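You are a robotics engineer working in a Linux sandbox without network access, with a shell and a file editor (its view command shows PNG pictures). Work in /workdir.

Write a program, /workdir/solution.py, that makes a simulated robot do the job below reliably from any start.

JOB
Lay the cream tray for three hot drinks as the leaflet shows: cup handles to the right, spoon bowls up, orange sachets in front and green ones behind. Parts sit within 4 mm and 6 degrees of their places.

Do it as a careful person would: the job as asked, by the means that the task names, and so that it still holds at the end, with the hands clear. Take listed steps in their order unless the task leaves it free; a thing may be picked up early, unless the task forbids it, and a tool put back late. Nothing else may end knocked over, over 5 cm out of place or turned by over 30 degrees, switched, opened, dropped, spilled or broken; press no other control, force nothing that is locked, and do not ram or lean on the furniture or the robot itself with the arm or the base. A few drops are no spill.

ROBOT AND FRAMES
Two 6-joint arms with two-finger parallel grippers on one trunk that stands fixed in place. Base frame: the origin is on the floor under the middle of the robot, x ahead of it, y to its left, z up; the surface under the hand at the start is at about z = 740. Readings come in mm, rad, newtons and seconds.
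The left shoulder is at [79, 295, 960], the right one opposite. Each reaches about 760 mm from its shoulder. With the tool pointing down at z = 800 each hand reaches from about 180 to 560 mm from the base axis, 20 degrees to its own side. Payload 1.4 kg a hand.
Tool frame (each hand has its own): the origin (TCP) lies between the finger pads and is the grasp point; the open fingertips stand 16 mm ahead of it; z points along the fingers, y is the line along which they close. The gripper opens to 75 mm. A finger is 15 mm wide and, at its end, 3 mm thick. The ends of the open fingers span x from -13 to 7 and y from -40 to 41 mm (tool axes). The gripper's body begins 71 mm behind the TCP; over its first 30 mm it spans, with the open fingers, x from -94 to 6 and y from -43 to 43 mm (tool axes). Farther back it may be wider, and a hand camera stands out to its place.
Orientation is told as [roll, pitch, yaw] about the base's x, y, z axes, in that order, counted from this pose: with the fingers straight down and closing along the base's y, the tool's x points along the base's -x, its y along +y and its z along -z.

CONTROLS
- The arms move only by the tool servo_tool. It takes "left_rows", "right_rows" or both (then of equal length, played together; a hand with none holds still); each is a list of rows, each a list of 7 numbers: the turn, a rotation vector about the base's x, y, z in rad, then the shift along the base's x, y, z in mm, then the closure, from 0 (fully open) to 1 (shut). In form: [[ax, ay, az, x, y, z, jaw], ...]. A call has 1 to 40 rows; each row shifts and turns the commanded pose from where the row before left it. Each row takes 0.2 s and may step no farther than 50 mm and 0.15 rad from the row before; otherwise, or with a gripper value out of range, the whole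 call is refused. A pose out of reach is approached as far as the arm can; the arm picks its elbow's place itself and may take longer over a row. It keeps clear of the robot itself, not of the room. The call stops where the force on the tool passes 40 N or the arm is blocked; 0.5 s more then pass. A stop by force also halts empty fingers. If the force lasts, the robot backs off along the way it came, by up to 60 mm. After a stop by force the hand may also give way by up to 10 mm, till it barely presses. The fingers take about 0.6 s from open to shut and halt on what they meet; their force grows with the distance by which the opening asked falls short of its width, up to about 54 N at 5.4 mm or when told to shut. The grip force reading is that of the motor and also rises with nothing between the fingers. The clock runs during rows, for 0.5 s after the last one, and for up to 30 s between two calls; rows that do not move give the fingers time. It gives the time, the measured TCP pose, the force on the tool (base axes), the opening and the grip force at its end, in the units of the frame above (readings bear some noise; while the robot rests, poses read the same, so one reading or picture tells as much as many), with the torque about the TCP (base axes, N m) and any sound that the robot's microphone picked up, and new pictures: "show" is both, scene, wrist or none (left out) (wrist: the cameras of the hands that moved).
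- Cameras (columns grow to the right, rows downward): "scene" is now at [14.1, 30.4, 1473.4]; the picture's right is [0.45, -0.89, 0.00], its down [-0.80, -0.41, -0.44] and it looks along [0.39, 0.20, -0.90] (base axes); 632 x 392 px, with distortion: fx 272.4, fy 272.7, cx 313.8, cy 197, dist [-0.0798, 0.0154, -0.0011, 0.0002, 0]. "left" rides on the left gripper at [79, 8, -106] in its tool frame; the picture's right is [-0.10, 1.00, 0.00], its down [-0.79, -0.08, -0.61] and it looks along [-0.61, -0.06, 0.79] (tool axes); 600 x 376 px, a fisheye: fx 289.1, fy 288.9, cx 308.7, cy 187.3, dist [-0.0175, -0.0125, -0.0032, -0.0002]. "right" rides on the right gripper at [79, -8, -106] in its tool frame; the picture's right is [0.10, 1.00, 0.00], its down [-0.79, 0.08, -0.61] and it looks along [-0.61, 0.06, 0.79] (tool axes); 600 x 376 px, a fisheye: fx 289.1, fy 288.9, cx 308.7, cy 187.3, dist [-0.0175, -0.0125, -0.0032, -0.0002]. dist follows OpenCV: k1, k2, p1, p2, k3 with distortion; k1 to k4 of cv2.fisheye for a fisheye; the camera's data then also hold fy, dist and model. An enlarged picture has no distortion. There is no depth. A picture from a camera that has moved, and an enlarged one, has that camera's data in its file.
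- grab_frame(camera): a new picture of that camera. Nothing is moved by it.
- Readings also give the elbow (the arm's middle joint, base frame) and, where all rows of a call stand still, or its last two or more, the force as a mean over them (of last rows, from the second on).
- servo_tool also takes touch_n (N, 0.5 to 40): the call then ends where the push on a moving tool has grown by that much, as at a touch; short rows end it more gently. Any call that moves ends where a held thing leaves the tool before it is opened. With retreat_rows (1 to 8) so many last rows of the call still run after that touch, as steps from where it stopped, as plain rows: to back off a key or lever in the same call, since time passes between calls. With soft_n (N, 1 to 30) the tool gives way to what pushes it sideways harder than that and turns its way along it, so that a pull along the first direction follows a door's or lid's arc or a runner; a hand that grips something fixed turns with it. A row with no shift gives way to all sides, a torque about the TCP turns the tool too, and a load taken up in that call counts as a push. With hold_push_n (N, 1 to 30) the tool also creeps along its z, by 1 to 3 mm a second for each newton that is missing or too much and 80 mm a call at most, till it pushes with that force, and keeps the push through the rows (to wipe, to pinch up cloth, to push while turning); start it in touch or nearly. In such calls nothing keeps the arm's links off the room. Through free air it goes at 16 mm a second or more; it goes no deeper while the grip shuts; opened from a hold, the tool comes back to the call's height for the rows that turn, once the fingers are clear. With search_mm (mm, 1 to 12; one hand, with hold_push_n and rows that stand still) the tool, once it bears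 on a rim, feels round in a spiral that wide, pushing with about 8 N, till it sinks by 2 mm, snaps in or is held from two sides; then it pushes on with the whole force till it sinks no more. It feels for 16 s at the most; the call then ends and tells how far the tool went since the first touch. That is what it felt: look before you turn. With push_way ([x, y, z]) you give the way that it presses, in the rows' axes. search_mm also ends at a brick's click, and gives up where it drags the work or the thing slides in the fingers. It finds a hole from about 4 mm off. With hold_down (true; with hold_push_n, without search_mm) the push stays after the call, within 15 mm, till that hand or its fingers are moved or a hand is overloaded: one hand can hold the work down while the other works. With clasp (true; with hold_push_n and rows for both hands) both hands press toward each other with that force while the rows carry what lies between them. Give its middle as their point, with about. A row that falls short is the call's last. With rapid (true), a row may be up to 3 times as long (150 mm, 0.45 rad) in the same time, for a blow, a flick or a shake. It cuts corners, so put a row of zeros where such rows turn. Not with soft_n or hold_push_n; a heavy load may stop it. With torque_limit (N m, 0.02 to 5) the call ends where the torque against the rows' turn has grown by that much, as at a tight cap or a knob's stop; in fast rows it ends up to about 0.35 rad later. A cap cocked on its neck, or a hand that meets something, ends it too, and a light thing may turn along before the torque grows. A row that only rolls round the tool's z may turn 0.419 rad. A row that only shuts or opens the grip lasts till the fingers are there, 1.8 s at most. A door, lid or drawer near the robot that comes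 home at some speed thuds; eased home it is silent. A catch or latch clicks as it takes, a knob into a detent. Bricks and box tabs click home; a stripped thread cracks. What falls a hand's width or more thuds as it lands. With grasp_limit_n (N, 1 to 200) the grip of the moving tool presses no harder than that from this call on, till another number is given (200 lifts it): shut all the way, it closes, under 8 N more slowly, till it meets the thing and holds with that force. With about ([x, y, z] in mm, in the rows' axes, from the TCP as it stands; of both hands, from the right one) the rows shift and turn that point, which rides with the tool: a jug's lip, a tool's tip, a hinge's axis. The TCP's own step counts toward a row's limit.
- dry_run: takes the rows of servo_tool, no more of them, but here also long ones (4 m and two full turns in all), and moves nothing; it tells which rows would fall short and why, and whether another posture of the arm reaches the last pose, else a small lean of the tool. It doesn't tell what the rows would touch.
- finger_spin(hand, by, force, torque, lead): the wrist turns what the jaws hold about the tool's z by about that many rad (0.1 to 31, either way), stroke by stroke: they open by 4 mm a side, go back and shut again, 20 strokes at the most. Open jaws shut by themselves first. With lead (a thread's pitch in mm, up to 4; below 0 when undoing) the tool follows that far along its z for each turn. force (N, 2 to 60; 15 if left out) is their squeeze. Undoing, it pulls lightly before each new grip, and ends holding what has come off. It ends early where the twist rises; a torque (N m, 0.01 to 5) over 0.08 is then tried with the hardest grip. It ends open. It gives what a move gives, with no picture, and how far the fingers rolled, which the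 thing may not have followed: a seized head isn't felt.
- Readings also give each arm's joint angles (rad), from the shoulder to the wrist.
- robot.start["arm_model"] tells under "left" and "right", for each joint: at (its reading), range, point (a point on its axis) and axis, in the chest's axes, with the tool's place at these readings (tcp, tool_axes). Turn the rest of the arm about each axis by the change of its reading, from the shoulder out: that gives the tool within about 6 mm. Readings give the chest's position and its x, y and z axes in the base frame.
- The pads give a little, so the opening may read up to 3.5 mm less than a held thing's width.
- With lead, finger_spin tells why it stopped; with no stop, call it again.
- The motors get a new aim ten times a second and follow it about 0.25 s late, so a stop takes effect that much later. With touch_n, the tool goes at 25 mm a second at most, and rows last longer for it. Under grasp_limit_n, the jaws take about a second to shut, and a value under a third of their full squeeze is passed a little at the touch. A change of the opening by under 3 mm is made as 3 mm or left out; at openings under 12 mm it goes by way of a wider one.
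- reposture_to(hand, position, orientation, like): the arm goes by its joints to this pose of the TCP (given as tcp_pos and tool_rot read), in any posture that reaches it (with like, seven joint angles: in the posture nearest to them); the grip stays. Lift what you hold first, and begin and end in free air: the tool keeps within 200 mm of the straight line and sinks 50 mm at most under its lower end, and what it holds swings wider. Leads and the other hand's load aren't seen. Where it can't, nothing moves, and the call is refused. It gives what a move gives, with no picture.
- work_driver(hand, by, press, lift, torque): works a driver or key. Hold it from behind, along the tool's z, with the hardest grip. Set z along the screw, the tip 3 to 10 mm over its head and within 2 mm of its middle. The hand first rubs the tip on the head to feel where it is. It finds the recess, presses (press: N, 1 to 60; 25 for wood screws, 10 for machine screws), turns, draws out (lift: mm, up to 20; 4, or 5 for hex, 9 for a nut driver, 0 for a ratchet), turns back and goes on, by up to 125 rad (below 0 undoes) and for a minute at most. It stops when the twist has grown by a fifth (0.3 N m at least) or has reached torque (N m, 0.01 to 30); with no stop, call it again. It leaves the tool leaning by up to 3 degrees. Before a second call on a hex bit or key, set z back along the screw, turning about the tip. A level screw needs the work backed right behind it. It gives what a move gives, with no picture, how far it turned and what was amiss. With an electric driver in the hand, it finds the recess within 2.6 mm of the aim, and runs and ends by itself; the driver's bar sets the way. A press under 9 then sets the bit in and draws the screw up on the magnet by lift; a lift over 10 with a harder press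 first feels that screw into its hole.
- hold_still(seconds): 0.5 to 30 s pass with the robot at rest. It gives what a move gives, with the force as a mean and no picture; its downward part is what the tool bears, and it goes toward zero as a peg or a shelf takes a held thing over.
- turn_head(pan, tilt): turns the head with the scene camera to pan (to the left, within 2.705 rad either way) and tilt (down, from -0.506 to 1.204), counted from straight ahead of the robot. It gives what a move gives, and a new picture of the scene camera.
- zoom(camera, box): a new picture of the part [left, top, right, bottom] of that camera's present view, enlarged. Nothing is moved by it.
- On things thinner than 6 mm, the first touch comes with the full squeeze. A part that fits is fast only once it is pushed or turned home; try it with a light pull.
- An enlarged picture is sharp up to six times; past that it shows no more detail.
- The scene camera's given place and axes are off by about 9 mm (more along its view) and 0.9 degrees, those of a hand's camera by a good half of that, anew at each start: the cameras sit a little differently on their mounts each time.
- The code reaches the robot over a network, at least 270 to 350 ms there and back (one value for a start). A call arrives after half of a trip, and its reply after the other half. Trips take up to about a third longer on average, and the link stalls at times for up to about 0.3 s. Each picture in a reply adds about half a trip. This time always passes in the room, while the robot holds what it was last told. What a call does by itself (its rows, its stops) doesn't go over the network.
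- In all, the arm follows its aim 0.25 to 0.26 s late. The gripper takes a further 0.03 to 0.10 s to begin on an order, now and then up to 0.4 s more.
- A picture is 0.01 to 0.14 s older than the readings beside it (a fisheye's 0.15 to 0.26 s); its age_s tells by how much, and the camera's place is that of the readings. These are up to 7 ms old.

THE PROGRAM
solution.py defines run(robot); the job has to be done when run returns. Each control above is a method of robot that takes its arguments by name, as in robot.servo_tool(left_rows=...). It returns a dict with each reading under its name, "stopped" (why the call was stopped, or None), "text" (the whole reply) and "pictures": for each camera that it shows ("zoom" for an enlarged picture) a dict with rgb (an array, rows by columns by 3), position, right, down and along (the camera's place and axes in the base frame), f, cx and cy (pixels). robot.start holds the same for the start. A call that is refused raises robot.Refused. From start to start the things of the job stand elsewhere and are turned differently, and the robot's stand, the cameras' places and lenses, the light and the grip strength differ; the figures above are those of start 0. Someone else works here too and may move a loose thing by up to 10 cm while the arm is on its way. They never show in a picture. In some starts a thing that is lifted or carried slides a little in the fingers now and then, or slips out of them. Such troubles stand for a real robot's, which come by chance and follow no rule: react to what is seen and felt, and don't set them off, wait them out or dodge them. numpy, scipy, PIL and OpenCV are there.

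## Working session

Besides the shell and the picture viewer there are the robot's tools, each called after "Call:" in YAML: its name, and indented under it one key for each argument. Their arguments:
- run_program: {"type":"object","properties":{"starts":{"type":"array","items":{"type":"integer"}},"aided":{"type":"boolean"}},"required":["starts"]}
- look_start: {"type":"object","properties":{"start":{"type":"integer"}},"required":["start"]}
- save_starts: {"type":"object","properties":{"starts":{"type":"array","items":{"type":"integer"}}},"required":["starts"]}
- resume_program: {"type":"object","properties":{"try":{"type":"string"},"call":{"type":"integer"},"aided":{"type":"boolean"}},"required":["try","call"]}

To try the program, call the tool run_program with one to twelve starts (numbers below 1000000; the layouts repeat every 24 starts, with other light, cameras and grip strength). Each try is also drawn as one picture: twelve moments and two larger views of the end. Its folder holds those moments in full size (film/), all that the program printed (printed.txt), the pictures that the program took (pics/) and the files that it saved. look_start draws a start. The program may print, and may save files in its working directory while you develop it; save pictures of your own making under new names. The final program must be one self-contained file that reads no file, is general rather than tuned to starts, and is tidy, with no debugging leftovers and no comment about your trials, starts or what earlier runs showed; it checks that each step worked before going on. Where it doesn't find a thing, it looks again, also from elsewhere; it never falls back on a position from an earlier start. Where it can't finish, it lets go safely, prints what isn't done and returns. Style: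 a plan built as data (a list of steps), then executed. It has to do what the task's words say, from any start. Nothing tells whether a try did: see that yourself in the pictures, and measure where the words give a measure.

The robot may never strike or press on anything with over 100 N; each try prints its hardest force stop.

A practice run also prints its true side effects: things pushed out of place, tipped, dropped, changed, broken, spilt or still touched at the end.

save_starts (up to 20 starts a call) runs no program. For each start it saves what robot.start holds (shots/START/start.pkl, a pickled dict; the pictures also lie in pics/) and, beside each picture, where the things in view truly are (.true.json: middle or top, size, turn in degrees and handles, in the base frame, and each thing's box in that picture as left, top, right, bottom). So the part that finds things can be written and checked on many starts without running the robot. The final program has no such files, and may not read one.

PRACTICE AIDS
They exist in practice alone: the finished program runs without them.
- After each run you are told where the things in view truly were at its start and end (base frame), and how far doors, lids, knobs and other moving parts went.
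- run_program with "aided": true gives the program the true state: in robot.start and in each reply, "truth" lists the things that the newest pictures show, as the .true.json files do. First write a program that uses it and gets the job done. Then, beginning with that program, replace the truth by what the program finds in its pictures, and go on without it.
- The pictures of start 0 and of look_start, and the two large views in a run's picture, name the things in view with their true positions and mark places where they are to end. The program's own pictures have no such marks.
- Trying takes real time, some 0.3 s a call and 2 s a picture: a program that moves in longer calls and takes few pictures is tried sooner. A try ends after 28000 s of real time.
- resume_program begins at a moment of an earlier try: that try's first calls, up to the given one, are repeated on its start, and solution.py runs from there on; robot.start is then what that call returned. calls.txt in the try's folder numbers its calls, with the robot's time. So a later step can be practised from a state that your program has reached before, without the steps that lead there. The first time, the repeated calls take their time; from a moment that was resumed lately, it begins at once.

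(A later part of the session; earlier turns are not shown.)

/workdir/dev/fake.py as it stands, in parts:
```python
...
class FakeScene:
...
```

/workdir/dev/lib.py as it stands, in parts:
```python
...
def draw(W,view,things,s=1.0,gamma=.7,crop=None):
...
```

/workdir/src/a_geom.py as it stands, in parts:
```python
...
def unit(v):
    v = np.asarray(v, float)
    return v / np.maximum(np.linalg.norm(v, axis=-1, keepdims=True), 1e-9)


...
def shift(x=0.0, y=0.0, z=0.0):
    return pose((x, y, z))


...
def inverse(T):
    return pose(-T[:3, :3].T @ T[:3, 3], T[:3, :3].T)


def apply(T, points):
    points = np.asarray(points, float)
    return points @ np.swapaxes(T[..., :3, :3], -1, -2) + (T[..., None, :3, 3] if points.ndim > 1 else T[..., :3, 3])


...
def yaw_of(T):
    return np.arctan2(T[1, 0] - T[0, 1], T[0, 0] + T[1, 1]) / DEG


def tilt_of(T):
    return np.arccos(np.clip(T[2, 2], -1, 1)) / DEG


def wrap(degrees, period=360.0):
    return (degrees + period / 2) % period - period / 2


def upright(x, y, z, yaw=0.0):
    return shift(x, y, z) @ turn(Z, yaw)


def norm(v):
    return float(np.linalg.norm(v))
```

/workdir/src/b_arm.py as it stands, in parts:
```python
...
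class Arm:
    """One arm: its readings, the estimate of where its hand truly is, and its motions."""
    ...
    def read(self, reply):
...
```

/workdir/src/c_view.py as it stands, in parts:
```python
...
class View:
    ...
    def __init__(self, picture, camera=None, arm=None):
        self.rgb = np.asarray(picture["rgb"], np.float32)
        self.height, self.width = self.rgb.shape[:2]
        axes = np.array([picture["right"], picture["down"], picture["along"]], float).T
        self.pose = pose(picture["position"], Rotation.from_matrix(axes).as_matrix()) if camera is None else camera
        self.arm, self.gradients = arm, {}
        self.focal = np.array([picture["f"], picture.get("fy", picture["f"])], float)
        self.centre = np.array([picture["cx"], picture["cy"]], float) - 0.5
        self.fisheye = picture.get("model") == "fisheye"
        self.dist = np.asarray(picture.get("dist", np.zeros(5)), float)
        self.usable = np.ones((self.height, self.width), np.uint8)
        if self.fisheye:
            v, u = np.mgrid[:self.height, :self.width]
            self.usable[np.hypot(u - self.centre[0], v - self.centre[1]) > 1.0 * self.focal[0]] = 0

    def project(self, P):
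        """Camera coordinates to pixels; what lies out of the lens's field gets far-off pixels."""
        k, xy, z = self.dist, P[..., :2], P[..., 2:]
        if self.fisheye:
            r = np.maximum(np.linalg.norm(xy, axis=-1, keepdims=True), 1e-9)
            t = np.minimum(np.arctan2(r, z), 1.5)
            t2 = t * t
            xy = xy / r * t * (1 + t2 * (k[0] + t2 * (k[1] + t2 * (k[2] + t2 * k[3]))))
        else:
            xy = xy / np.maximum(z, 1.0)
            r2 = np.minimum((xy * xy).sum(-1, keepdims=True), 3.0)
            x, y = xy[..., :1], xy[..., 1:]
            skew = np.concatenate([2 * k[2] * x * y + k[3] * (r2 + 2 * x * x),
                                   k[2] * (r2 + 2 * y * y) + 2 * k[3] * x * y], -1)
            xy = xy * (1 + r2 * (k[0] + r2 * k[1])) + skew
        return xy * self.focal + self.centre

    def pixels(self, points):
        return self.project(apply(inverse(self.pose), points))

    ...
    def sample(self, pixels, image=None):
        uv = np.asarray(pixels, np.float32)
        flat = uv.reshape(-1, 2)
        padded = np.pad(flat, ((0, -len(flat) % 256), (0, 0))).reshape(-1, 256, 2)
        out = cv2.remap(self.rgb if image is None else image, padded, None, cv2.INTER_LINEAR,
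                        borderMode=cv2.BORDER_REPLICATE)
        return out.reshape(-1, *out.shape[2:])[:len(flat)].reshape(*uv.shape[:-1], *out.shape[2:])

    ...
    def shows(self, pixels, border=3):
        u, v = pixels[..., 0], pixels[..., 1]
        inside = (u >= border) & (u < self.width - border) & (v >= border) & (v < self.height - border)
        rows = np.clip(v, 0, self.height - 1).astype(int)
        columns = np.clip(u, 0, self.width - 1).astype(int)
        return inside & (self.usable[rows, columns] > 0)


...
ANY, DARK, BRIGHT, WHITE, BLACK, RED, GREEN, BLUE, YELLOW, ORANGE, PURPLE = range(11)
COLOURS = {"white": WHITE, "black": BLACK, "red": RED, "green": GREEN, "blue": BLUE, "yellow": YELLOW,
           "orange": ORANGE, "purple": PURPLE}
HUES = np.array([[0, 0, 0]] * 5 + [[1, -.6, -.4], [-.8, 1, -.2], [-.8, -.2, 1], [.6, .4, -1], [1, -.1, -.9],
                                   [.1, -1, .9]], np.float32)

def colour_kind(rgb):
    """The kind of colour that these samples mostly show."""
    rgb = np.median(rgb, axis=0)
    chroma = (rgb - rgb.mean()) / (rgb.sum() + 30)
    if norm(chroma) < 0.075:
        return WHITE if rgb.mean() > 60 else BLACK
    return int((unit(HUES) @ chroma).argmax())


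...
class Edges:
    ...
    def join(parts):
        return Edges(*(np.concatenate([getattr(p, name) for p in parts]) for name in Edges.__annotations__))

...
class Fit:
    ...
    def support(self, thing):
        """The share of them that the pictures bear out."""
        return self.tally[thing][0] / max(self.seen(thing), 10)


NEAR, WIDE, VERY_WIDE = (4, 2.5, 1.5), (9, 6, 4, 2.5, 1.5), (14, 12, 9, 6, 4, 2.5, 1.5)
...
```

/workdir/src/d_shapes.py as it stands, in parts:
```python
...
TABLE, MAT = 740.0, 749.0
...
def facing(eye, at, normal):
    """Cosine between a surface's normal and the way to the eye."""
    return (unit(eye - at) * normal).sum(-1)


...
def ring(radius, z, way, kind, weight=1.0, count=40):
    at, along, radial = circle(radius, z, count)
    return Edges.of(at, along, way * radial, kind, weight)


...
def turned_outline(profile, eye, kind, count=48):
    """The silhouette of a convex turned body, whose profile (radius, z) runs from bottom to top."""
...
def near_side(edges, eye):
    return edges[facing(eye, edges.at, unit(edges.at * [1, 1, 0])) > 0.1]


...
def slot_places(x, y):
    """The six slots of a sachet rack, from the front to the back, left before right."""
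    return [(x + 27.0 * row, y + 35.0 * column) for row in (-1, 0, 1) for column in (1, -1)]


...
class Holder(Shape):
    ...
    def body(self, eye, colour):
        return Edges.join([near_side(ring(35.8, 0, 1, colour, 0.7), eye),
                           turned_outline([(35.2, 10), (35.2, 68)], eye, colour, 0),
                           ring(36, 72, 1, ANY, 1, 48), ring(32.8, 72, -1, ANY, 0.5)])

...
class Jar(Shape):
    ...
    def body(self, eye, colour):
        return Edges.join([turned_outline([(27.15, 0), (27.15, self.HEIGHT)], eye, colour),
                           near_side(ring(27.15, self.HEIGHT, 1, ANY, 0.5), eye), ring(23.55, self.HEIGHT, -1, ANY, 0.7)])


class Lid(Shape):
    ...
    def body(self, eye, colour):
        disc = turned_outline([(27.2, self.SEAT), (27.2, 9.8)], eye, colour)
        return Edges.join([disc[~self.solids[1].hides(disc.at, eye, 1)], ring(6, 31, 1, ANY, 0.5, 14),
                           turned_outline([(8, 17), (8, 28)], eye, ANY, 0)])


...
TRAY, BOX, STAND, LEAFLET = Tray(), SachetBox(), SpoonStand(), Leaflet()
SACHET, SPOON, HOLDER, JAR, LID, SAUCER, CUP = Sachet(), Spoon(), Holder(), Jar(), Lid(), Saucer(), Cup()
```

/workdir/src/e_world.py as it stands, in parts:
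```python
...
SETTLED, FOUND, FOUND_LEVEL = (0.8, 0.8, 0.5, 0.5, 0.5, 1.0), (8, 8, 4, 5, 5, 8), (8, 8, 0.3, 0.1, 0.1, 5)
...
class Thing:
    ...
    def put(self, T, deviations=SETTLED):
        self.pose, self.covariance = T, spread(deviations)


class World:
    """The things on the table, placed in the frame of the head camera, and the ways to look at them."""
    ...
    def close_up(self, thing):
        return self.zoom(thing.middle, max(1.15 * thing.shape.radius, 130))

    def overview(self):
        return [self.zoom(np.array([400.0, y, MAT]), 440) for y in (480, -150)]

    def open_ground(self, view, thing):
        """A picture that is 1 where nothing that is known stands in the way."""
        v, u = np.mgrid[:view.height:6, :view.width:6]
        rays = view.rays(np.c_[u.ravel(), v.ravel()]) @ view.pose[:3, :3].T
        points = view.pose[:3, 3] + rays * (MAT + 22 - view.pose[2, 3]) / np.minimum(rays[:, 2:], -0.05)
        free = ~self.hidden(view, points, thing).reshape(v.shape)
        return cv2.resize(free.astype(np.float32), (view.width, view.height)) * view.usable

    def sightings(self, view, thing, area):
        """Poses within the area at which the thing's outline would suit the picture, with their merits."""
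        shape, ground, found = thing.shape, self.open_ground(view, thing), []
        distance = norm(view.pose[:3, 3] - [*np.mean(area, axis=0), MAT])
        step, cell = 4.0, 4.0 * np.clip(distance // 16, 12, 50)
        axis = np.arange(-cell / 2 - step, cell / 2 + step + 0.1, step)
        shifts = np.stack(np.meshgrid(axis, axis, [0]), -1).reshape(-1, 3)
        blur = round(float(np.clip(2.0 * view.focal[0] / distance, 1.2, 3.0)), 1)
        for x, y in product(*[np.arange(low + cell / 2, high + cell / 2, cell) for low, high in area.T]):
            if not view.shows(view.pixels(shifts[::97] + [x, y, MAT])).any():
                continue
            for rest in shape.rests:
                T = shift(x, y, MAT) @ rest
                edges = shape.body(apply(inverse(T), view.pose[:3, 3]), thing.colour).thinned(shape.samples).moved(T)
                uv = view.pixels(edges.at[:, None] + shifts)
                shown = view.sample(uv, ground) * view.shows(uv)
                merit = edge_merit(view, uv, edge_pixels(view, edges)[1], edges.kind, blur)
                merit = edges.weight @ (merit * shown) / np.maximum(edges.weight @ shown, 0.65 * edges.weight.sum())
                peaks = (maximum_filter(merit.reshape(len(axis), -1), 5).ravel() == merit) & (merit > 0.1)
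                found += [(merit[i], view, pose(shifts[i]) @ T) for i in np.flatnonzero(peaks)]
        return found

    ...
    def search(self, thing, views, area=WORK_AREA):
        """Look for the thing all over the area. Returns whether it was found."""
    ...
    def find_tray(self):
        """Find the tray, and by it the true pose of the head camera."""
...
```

View /workdir/m.png

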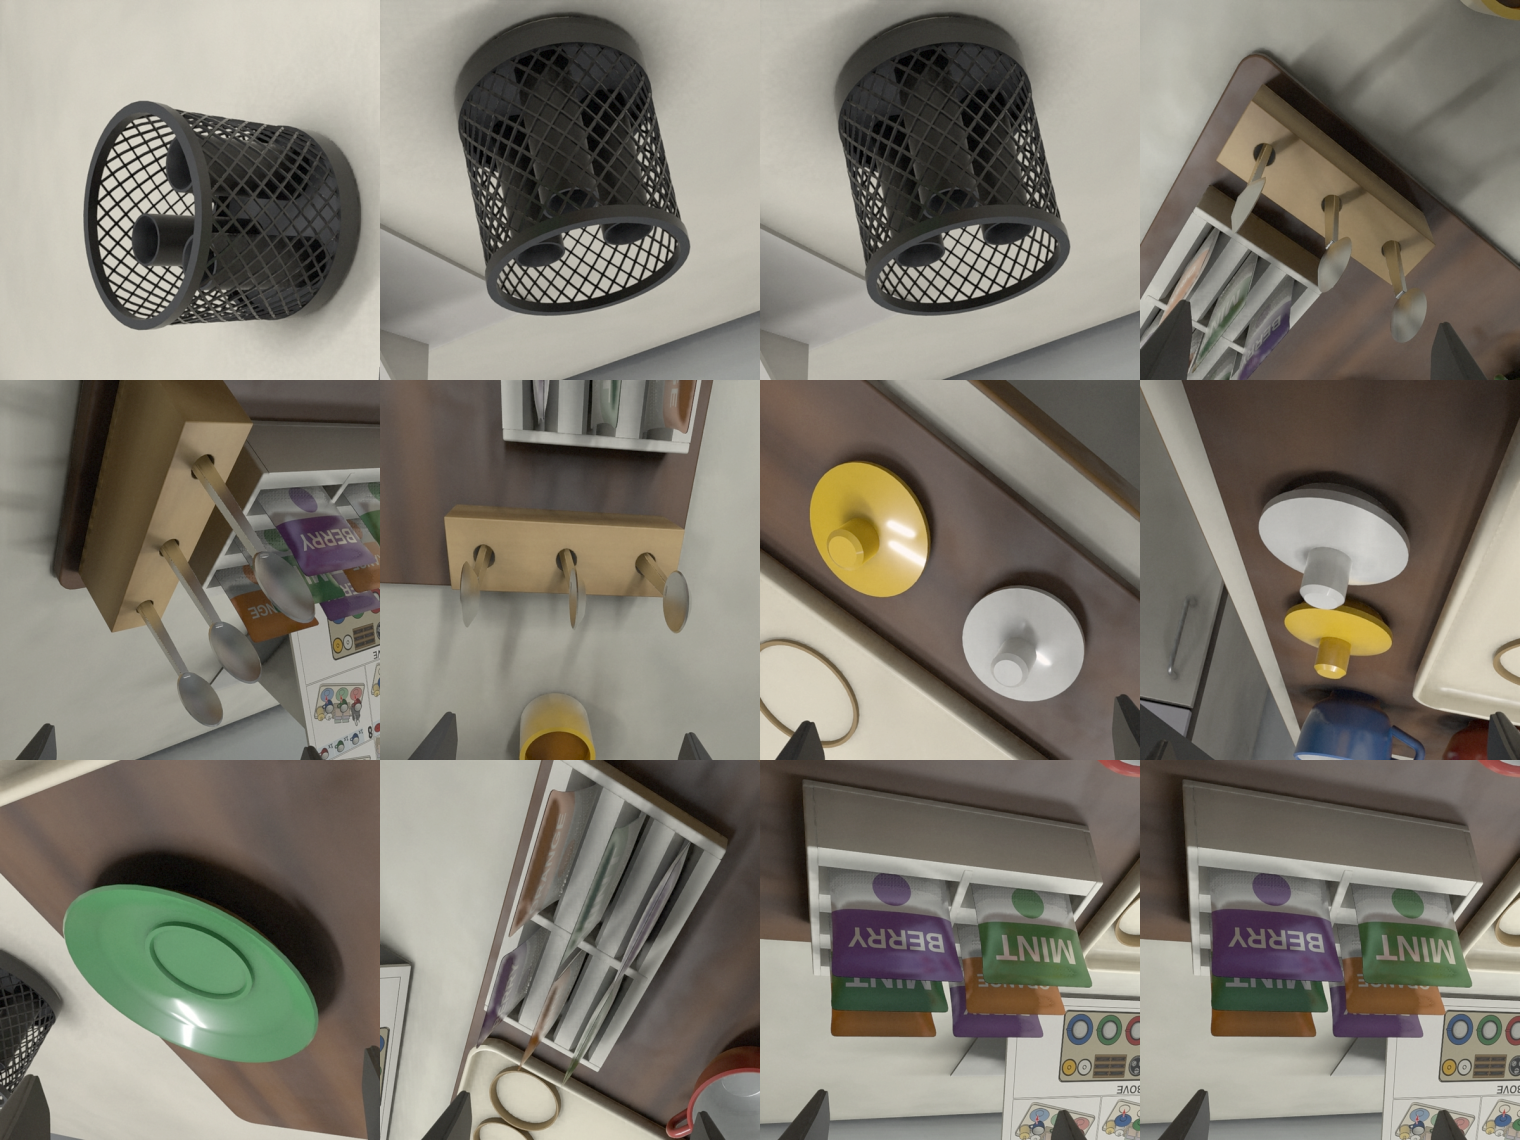

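```bash
cd /workdir && python3 - <<'EOF'
s=open('src/c_view.py').read()
s=s.replace('''            xy = xy / np.maximum(z, 1.0)
            r2 =''','''            xy = xy / np.maximum(z, 1.0)
        if k.any() and not self.fisheye:
            r2 =''')
s=s.replace("r = np.maximum(np.linalg.norm(xy, axis=-1, keepdims=True), 1e-9)\n            t =","r = np.maximum(np.hypot(xy[..., :1], xy[..., 1:]), 1e-9)\n            t =")
s=s.replace('''        rows = np.clip(v, 0, self.height - 1).astype(int)
        columns = np.clip(u, 0, self.width - 1).astype(int)
        return inside & (self.usable[rows, columns] > 0)''','''        return inside & (np.hypot(u - self.centre[0], v - self.centre[1]) < self.focal[0]) if self.fisheye else inside''')
a=s.index("        self.usable = np.ones");b=s.index("    def project")
s=s[:a]+"\n"+s[b:]
open('src/c_view.py','w').write(s)
s=open('src/e_world.py').read()
s=s.replace("(view.width, view.height)) * view.usable","(view.width, view.height))")
s=s.replace('''        for x, y in product(*[np.arange(low + cell / 2, high + cell / 2, cell) for low, high in area.T]):
            if not view.shows(view.pixels(shifts[::97] + [x, y, MAT])).any():''','''        for x, y in product(*[np.arange(low + cell / 2, high + cell / 2, cell) for low, high in area.T]):
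            if view.shows(view.pixels(shifts[::7] + [x, y, MAT])).mean() < 0.2:''')
s+='''    def add(self, name, shape, colour, T):
        """Take in a thing that should stand at this pose, if a close look bears that out."""
        thing = Thing(name, shape, colour)
        thing.put(T, (1.5, 1.5, 0.5, 1, 1.5, 2))
        self.things.append(thing)
        return thing

    def find_sachets(self, box):
        """Read the colour that stands in each slot of the supply box."""
        sachets = [self.add("sachet", SACHET, ANY, box.pose @ shift(x, y, BOX.FLOOR)) for x, y in slot_places(0, 0)]
        view = self.close_up(box)
        band = np.array([(-3, y, z) for y in np.linspace(-25, 25, 11) for z in (72, 75, 78)])
        for sachet in sachets:
            sachet.colour = colour_kind(view.sample(view.pixels(apply(sachet.pose, band))), (ORANGE, PURPLE, GREEN))
            sachet.name = next(name for name, kind in COLOURS.items() if kind == sachet.colour) + " sachet"
        fit = self.fit([view], [box, *sachets], WIDE[1:])
        return [fit.support(sachet) for sachet in sachets]

    def find_spoons(self, stand):
        spoons = [self.add("spoon", SPOON, ANY, stand.pose @ shift(x, 0, STAND.FLOOR)) for x in STAND.HOLES]
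        fit = self.fit([self.close_up(stand)], [stand, *spoons], WIDE[1:])
        return [fit.support(spoon) for spoon in spoons]

'''
open('src/e_world.py','w').write(s)
s=open('src/c_view.py').read()
s=s.replace('''def colour_kind(rgb):
    """The kind of colour that these samples mostly show."""''','''def colour_kind(rgb, hues=(RED, GREEN, BLUE, YELLOW)):
    """The kind of colour that these samples mostly show: white, black, or one of the hues."""''').replace("    return int((unit(HUES) @ chroma).argmax())","    return max(hues, key=lambda kind: unit(HUES[kind]) @ chroma)")
open('src/c_view.py','w').write(s)
s=open('src/d_shapes.py').read()
s=s.replace("near_side(ring(27.15, self.HEIGHT, 1, ANY, 0.5), eye), ring(23.55, self.HEIGHT, -1, ANY, 0.7)])","near_side(ring(27.15, self.HEIGHT, 1, BRIGHT), eye), ring(23.55, self.HEIGHT, -1, BRIGHT)])")
s=s.replace('''        disc = turned_outline([(27.2, self.SEAT), (27.2, 9.8)], eye, colour)
''','''        disc = ring(27.2, 9.8, 1, colour, 1, 48)
        disc.kind = np.where(facing(eye, disc.at, disc.out) > 0.3, BRIGHT, colour)
''').replace("ring(6, 31, 1, ANY, 0.5, 14)","ring(6, 31, 1, ANY, 0.3, 12)")
s=s.replace("near_side(ring(35.8, 0, 1, colour, 0.7), eye)","near_side(ring(35.2, 1, 1, colour, 0.5), eye)")
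open('src/d_shapes.py','w').write(s)
EOF
cat > dev/t1.py <<'EOF'
exec(open('/workdir/dev/lib.py').read())
for s in map(int,sys.argv[1:]):
    F=FakeScene(s);W=World(F,[Arm(F,'left'),Arm(F,'right')]);t0=time.time()
    W.find_tray();tr=F.truth[0];TT=upright(*tr['centre'][:2],749,tr['yaw']+90)@inverse(W.tray.pose)
    views=W.overview();out=[]
    L=[('leaflet',LEAFLET,ANY),('box',BOX,WHITE),('stand',STAND,ANY)]+[(c+' cup',CUP,COLOURS[c]) for c in('red','green','blue')]+[(c+' saucer',SAUCER,COLOURS[c]) for c in('red','green','blue')]+[('holder',HOLDER,BLACK)]+[(c+' '+n,sh,COLOURS[c]) for n,sh in(('jar',JAR),('lid',LID)) for c in('yellow','white')]
    for n,sh,c in L:
        t=Thing(n,sh,c);ok=W.search(t,views)
        if not ok: out.append(n.upper()+' NOT FOUND');continue
        if sh is BOX: out.append(str(np.round(W.find_sachets(t),1))+''.join(x.name[0] for x in W.things[-6:]))
        if sh is STAND: out.append(str(np.round(W.find_spoons(t),1)))
        tt=[x for x in F.truth if n in x['name']];P=TT@t.pose
        if tt:
            e=apply(P,sh.middle+(12*X if sh is CUP else 0))-tt[0]['centre'];dy=wrap(yaw_of(P)-tt[0]['yaw']-(90 if sh is HOLDER else 0),sh.period) if sh.period else 0;dt=tilt_of(P)-tt[0]['tilt']
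            if norm(e)>5 or abs(dy)>4 or abs(dt)>3: out.append(f'{n} {np.round(e)} dyaw {dy:.0f} tilt {tilt_of(P):.0f}/{tt[0]["tilt"]}')
    print(s,round(time.time()-t0),'; '.join(out),flush=True)
    pickle.dump(([(t.name,type(t.shape).__name__,t.colour,t.pose) for t in W.things],W.scene.pose),open(f'/workdir/dev/cache/w{s}.pkl','wb'))
    cv2.imwrite(f'/workdir/dev/cache/w{s}.png',np.hstack([draw(W,v,W.things) for v in views]))
EOF
mkdir -p dev/cache; (python3 dev/t1.py 0 1 2 3 4 5 6 7 8 9 10 11 > /tmp/a.txt 2>&1 &) ; timeout 570 python3 dev/t1.py 12 13 14 15 16 17 18 19 20 21 22 23 > /tmp/b.txt 2>&1; cat /tmp/a.txt /tmp/b.txt
```

```text
0 34 [0.4 0.4 0.5 0.5 0.5 0.5]gpogpo; [0.7 0.7 0.9]; red saucer [ 3.  5. -6.] dyaw 0 tilt 15/15
1 29 [0.4 0.5 0.6 0.6 0.5 0.6]gpogpo; [0.8 0.8 0.9]
2 27 [0.4 0.5 0.5 0.6 0.6 0.6]gpogpo; [0.8 0.8 0.8]; HOLDER NOT FOUND; WHITE JAR NOT FOUND
3 28 [0.4 0.4 0.4 0.6 0.5 0.5]gpogpo; [0.7 0.7 0.9]; red cup [-17.  -6.   0.] dyaw 102 tilt 1/0; red saucer [-6. -8. -1.] dyaw 0 tilt 7/16; holder [ 1. -0.  0.] dyaw -4 tilt 2/0
4 30 [0.3 0.5 0.6 0.6 0.5 0.5]gpogpo; [0.8 0.8 0.9]
5 30 [0.4 0.4 0.6 0.6 0.5 0.5]gpogpo; [0.7 0.7 0.9]; red saucer [ 4.  2. -2.] dyaw 0 tilt 2/0
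6 30 [0.4 0.4 0.5 0.6 0.5 0.5]gpogpo; [0.8 0.9 0.9]; holder [ 0. -0.  1.] dyaw -5 tilt 2/0
7 30 [0.4 0.4 0.7 0.6 0.6 0.5]gpogpo; [0.7 0.8 0.8]; red saucer [ 4.  2. -3.] dyaw 0 tilt 9/10
8 31 [0.4 0.4 0.6 0.6 0.5 0.6]gpogpo; [0.7 0.8 0.8]
9 32 [0.4 0.4 0.5 0.6 0.5 0.5]gpogpo; [0.7 0.7 0.9]; RED SAUCER NOT FOUND; holder [-7. -9.  4.] dyaw 7 tilt 4/0
10 30 [0.4 0.4 0.7 0.6 0.5 0.6]gpogpo; [0.8 0.8 0.9]; holder [ 1. -0.  0.] dyaw 4 tilt 3/0
11 28 [0.4 0.4 0.6 0.6 0.6 0.6]gpogpo; [0.8 0.8 0.8]; red saucer [ 2.  3. -4.] dyaw 0 tilt 1/0
12 32 [0.4 0.4 0.6 0.6 0.6 0.5]gpogpo; [0.8 0.9 0.8]; GREEN SAUCER NOT FOUND; holder [-2. -3.  4.] dyaw 5 tilt 3/0; WHITE JAR NOT FOUND
13 27 [0.4 0.4 0.6 0.7 0.6 0.6]gpogpo; [0.7 0.8 0.8]; holder [-3. -5. -2.] dyaw -57 tilt 6/14
14 26 [0.4 0.4 0.6 0.6 0.6 0.6]gpogpo; [0.8 0.9 0.9]; red saucer [ 3.  5. -5.] dyaw 0 tilt 1/0; WHITE JAR NOT FOUND
15 27 [0.4 0.5 0.5 0.6 0.5 0.5]gpogpo; [0.9 0.8 0.9]; red saucer [ 2.  5. -5.] dyaw 0 tilt 1/0; WHITE JAR NOT FOUND
16 27 BOX NOT FOUND; [0.8 0.8 0.8]; red saucer [ 3.  4. -4.] dyaw 0 tilt 1/0; holder [-4. -5. -0.] dyaw -51 tilt 6/10
17 31 [0.4 0.4 0.6 0.6 0.5 0.5]gpogpo; [0.8 0.8 0.8]; red saucer [ 2.  5. -6.] dyaw 0 tilt 1/0
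18 33 [0.3 0.2 0.2 0.2 0.1 0.1]opbgwo; [0.7 0.8 0.9]; red saucer [ 2.  4. -4.] dyaw 0 tilt 16/15; green saucer [-3. -3.  3.] dyaw 0 tilt 1/0
19 34 [0.4 0.4 0.5 0.5 0.5 0.5]gpogpo; [0.8 0.8 0.9]; red saucer [-6. -1.  1.] dyaw 0 tilt 1/0; green saucer [-5. -2.  2.] dyaw 0 tilt 1/0; blue saucer [-4. -3.  2.] dyaw 0 tilt 1/0
20 33 [0.4 0.4 0.5 0.5 0.6 0.6]gpogpo; [0.7 0.9 0.8]; holder [ 0. -0.  1.] dyaw -7 tilt 2/0
21 32 [0.5 0.5 0.2 0.4 0.  0. ]oowpww; [0.8 0.7 0.9]; HOLDER NOT FOUND
22 29 [0.4 0.4 0.5 0.6 0.6 0.6]gpogpo; [0.7 0.8 0.8]; holder [-8. -4. -2.] dyaw -3 tilt 7/13
23 28 [0.2 0.3 0.1 0.1 0.  0. ]ogpoww; [0.8 0.9 0.9]; holder [-3. -6.  1.] dyaw 23 tilt 5/0
```

```bash
cd /workdir && python3 - <<'EOF'
import cv2,numpy as np
ims=[cv2.imread(f'dev/cache/w{s}.png') for s in (2,9,12,21)]
print(ims[0].shape)
cv2.imwrite('m.png',np.vstack([np.hstack([i[100:520,:632] for i in ims[:2]]),np.hstack([i[100:520,:632] for i in ims[2:]]),np.hstack([cv2.imread(f'dev/cache/w{s}.png')[100:520,632:] for s in (16,21)])]))
EOF
```

```text
(632, 1261, 3)Traceback (most recent call last):
  File "<stdin>", line 4, in <module>
    return _nx.concatenate(arrs, 0, dtype=dtype, casting=casting)
           ~~~~~~~~~~~~~~~^^^^^^^^^^^^^^^^^^^^^^^^^^^^^^^^^^^^^^^
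ValueError: all the input array dimensions except for the concatenation axis must match exactly, but along dimension 1, the array at index 0 has size 1264 and the array at index 2 has size 1259
```

View /workdir/m.png

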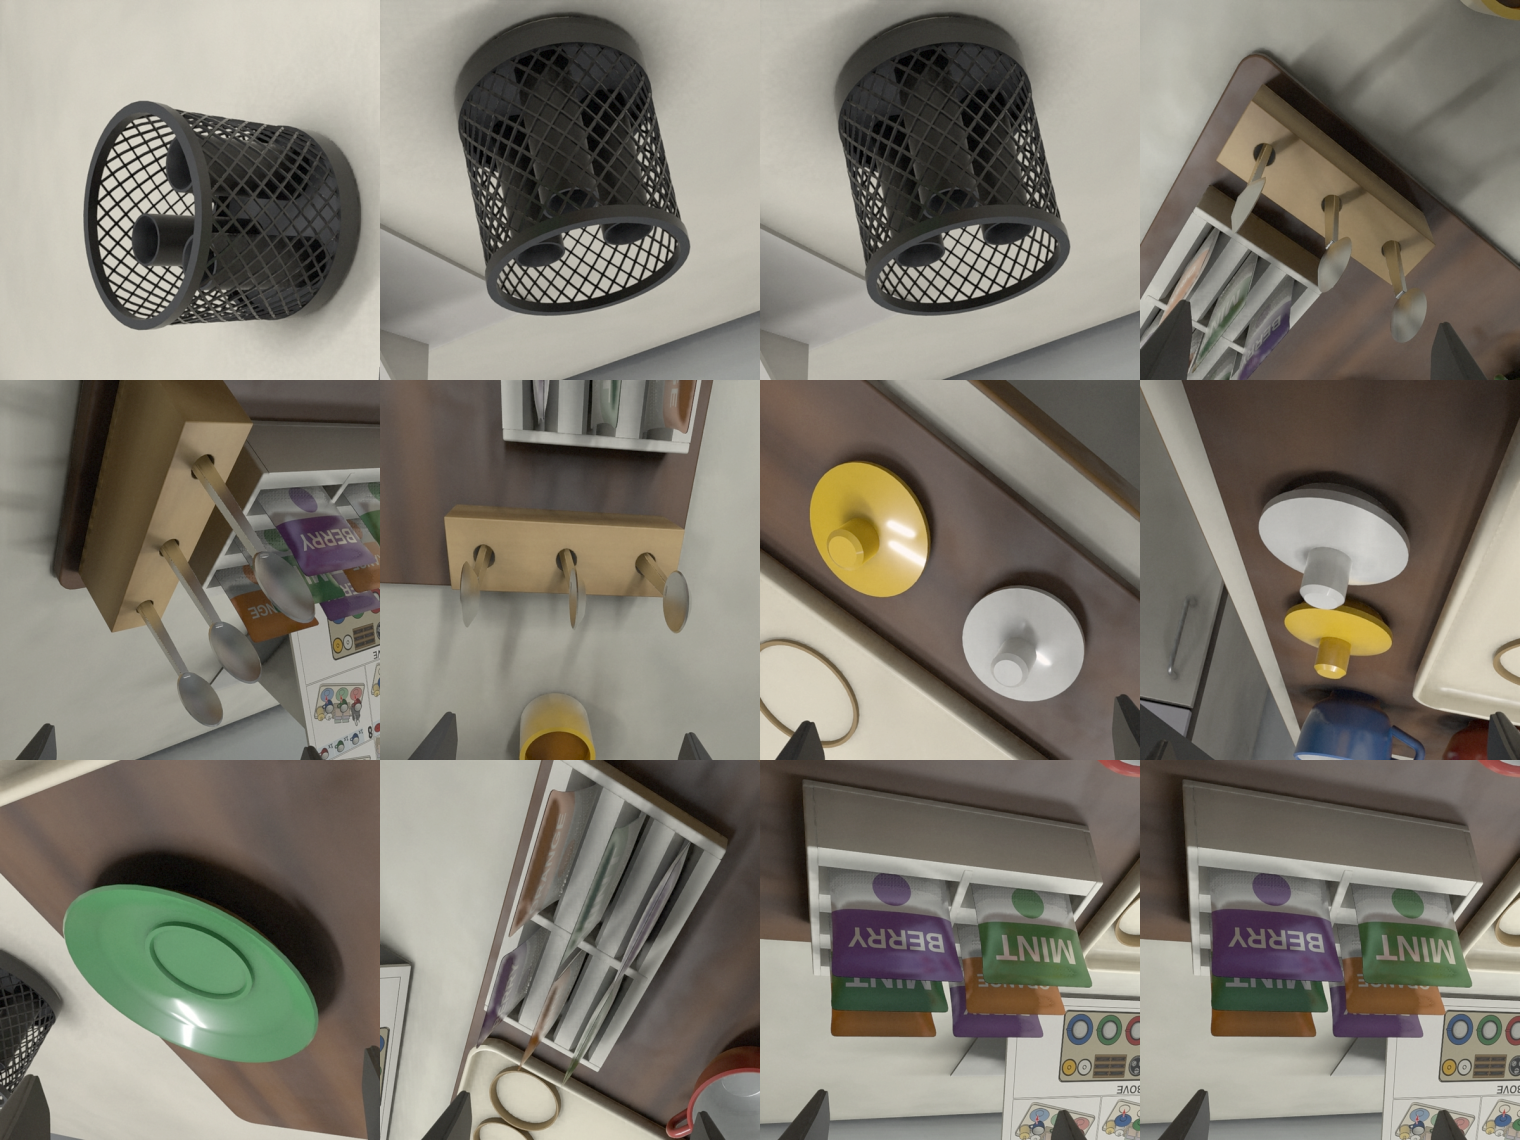

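```bash
cd /workdir && python3 - <<'EOF'
import cv2,numpy as np
ims=[cv2.imread(f'dev/cache/w{s}.png')[110:480,:620] for s in (2,9,12,21)]+[cv2.imread(f'dev/cache/w{s}.png')[110:480,635:1255] for s in (16,21)]
cv2.imwrite('m.png',np.vstack([np.hstack(ims[i:i+2]) for i in (0,2,4)]))
EOF
```

```text
(no output)
```

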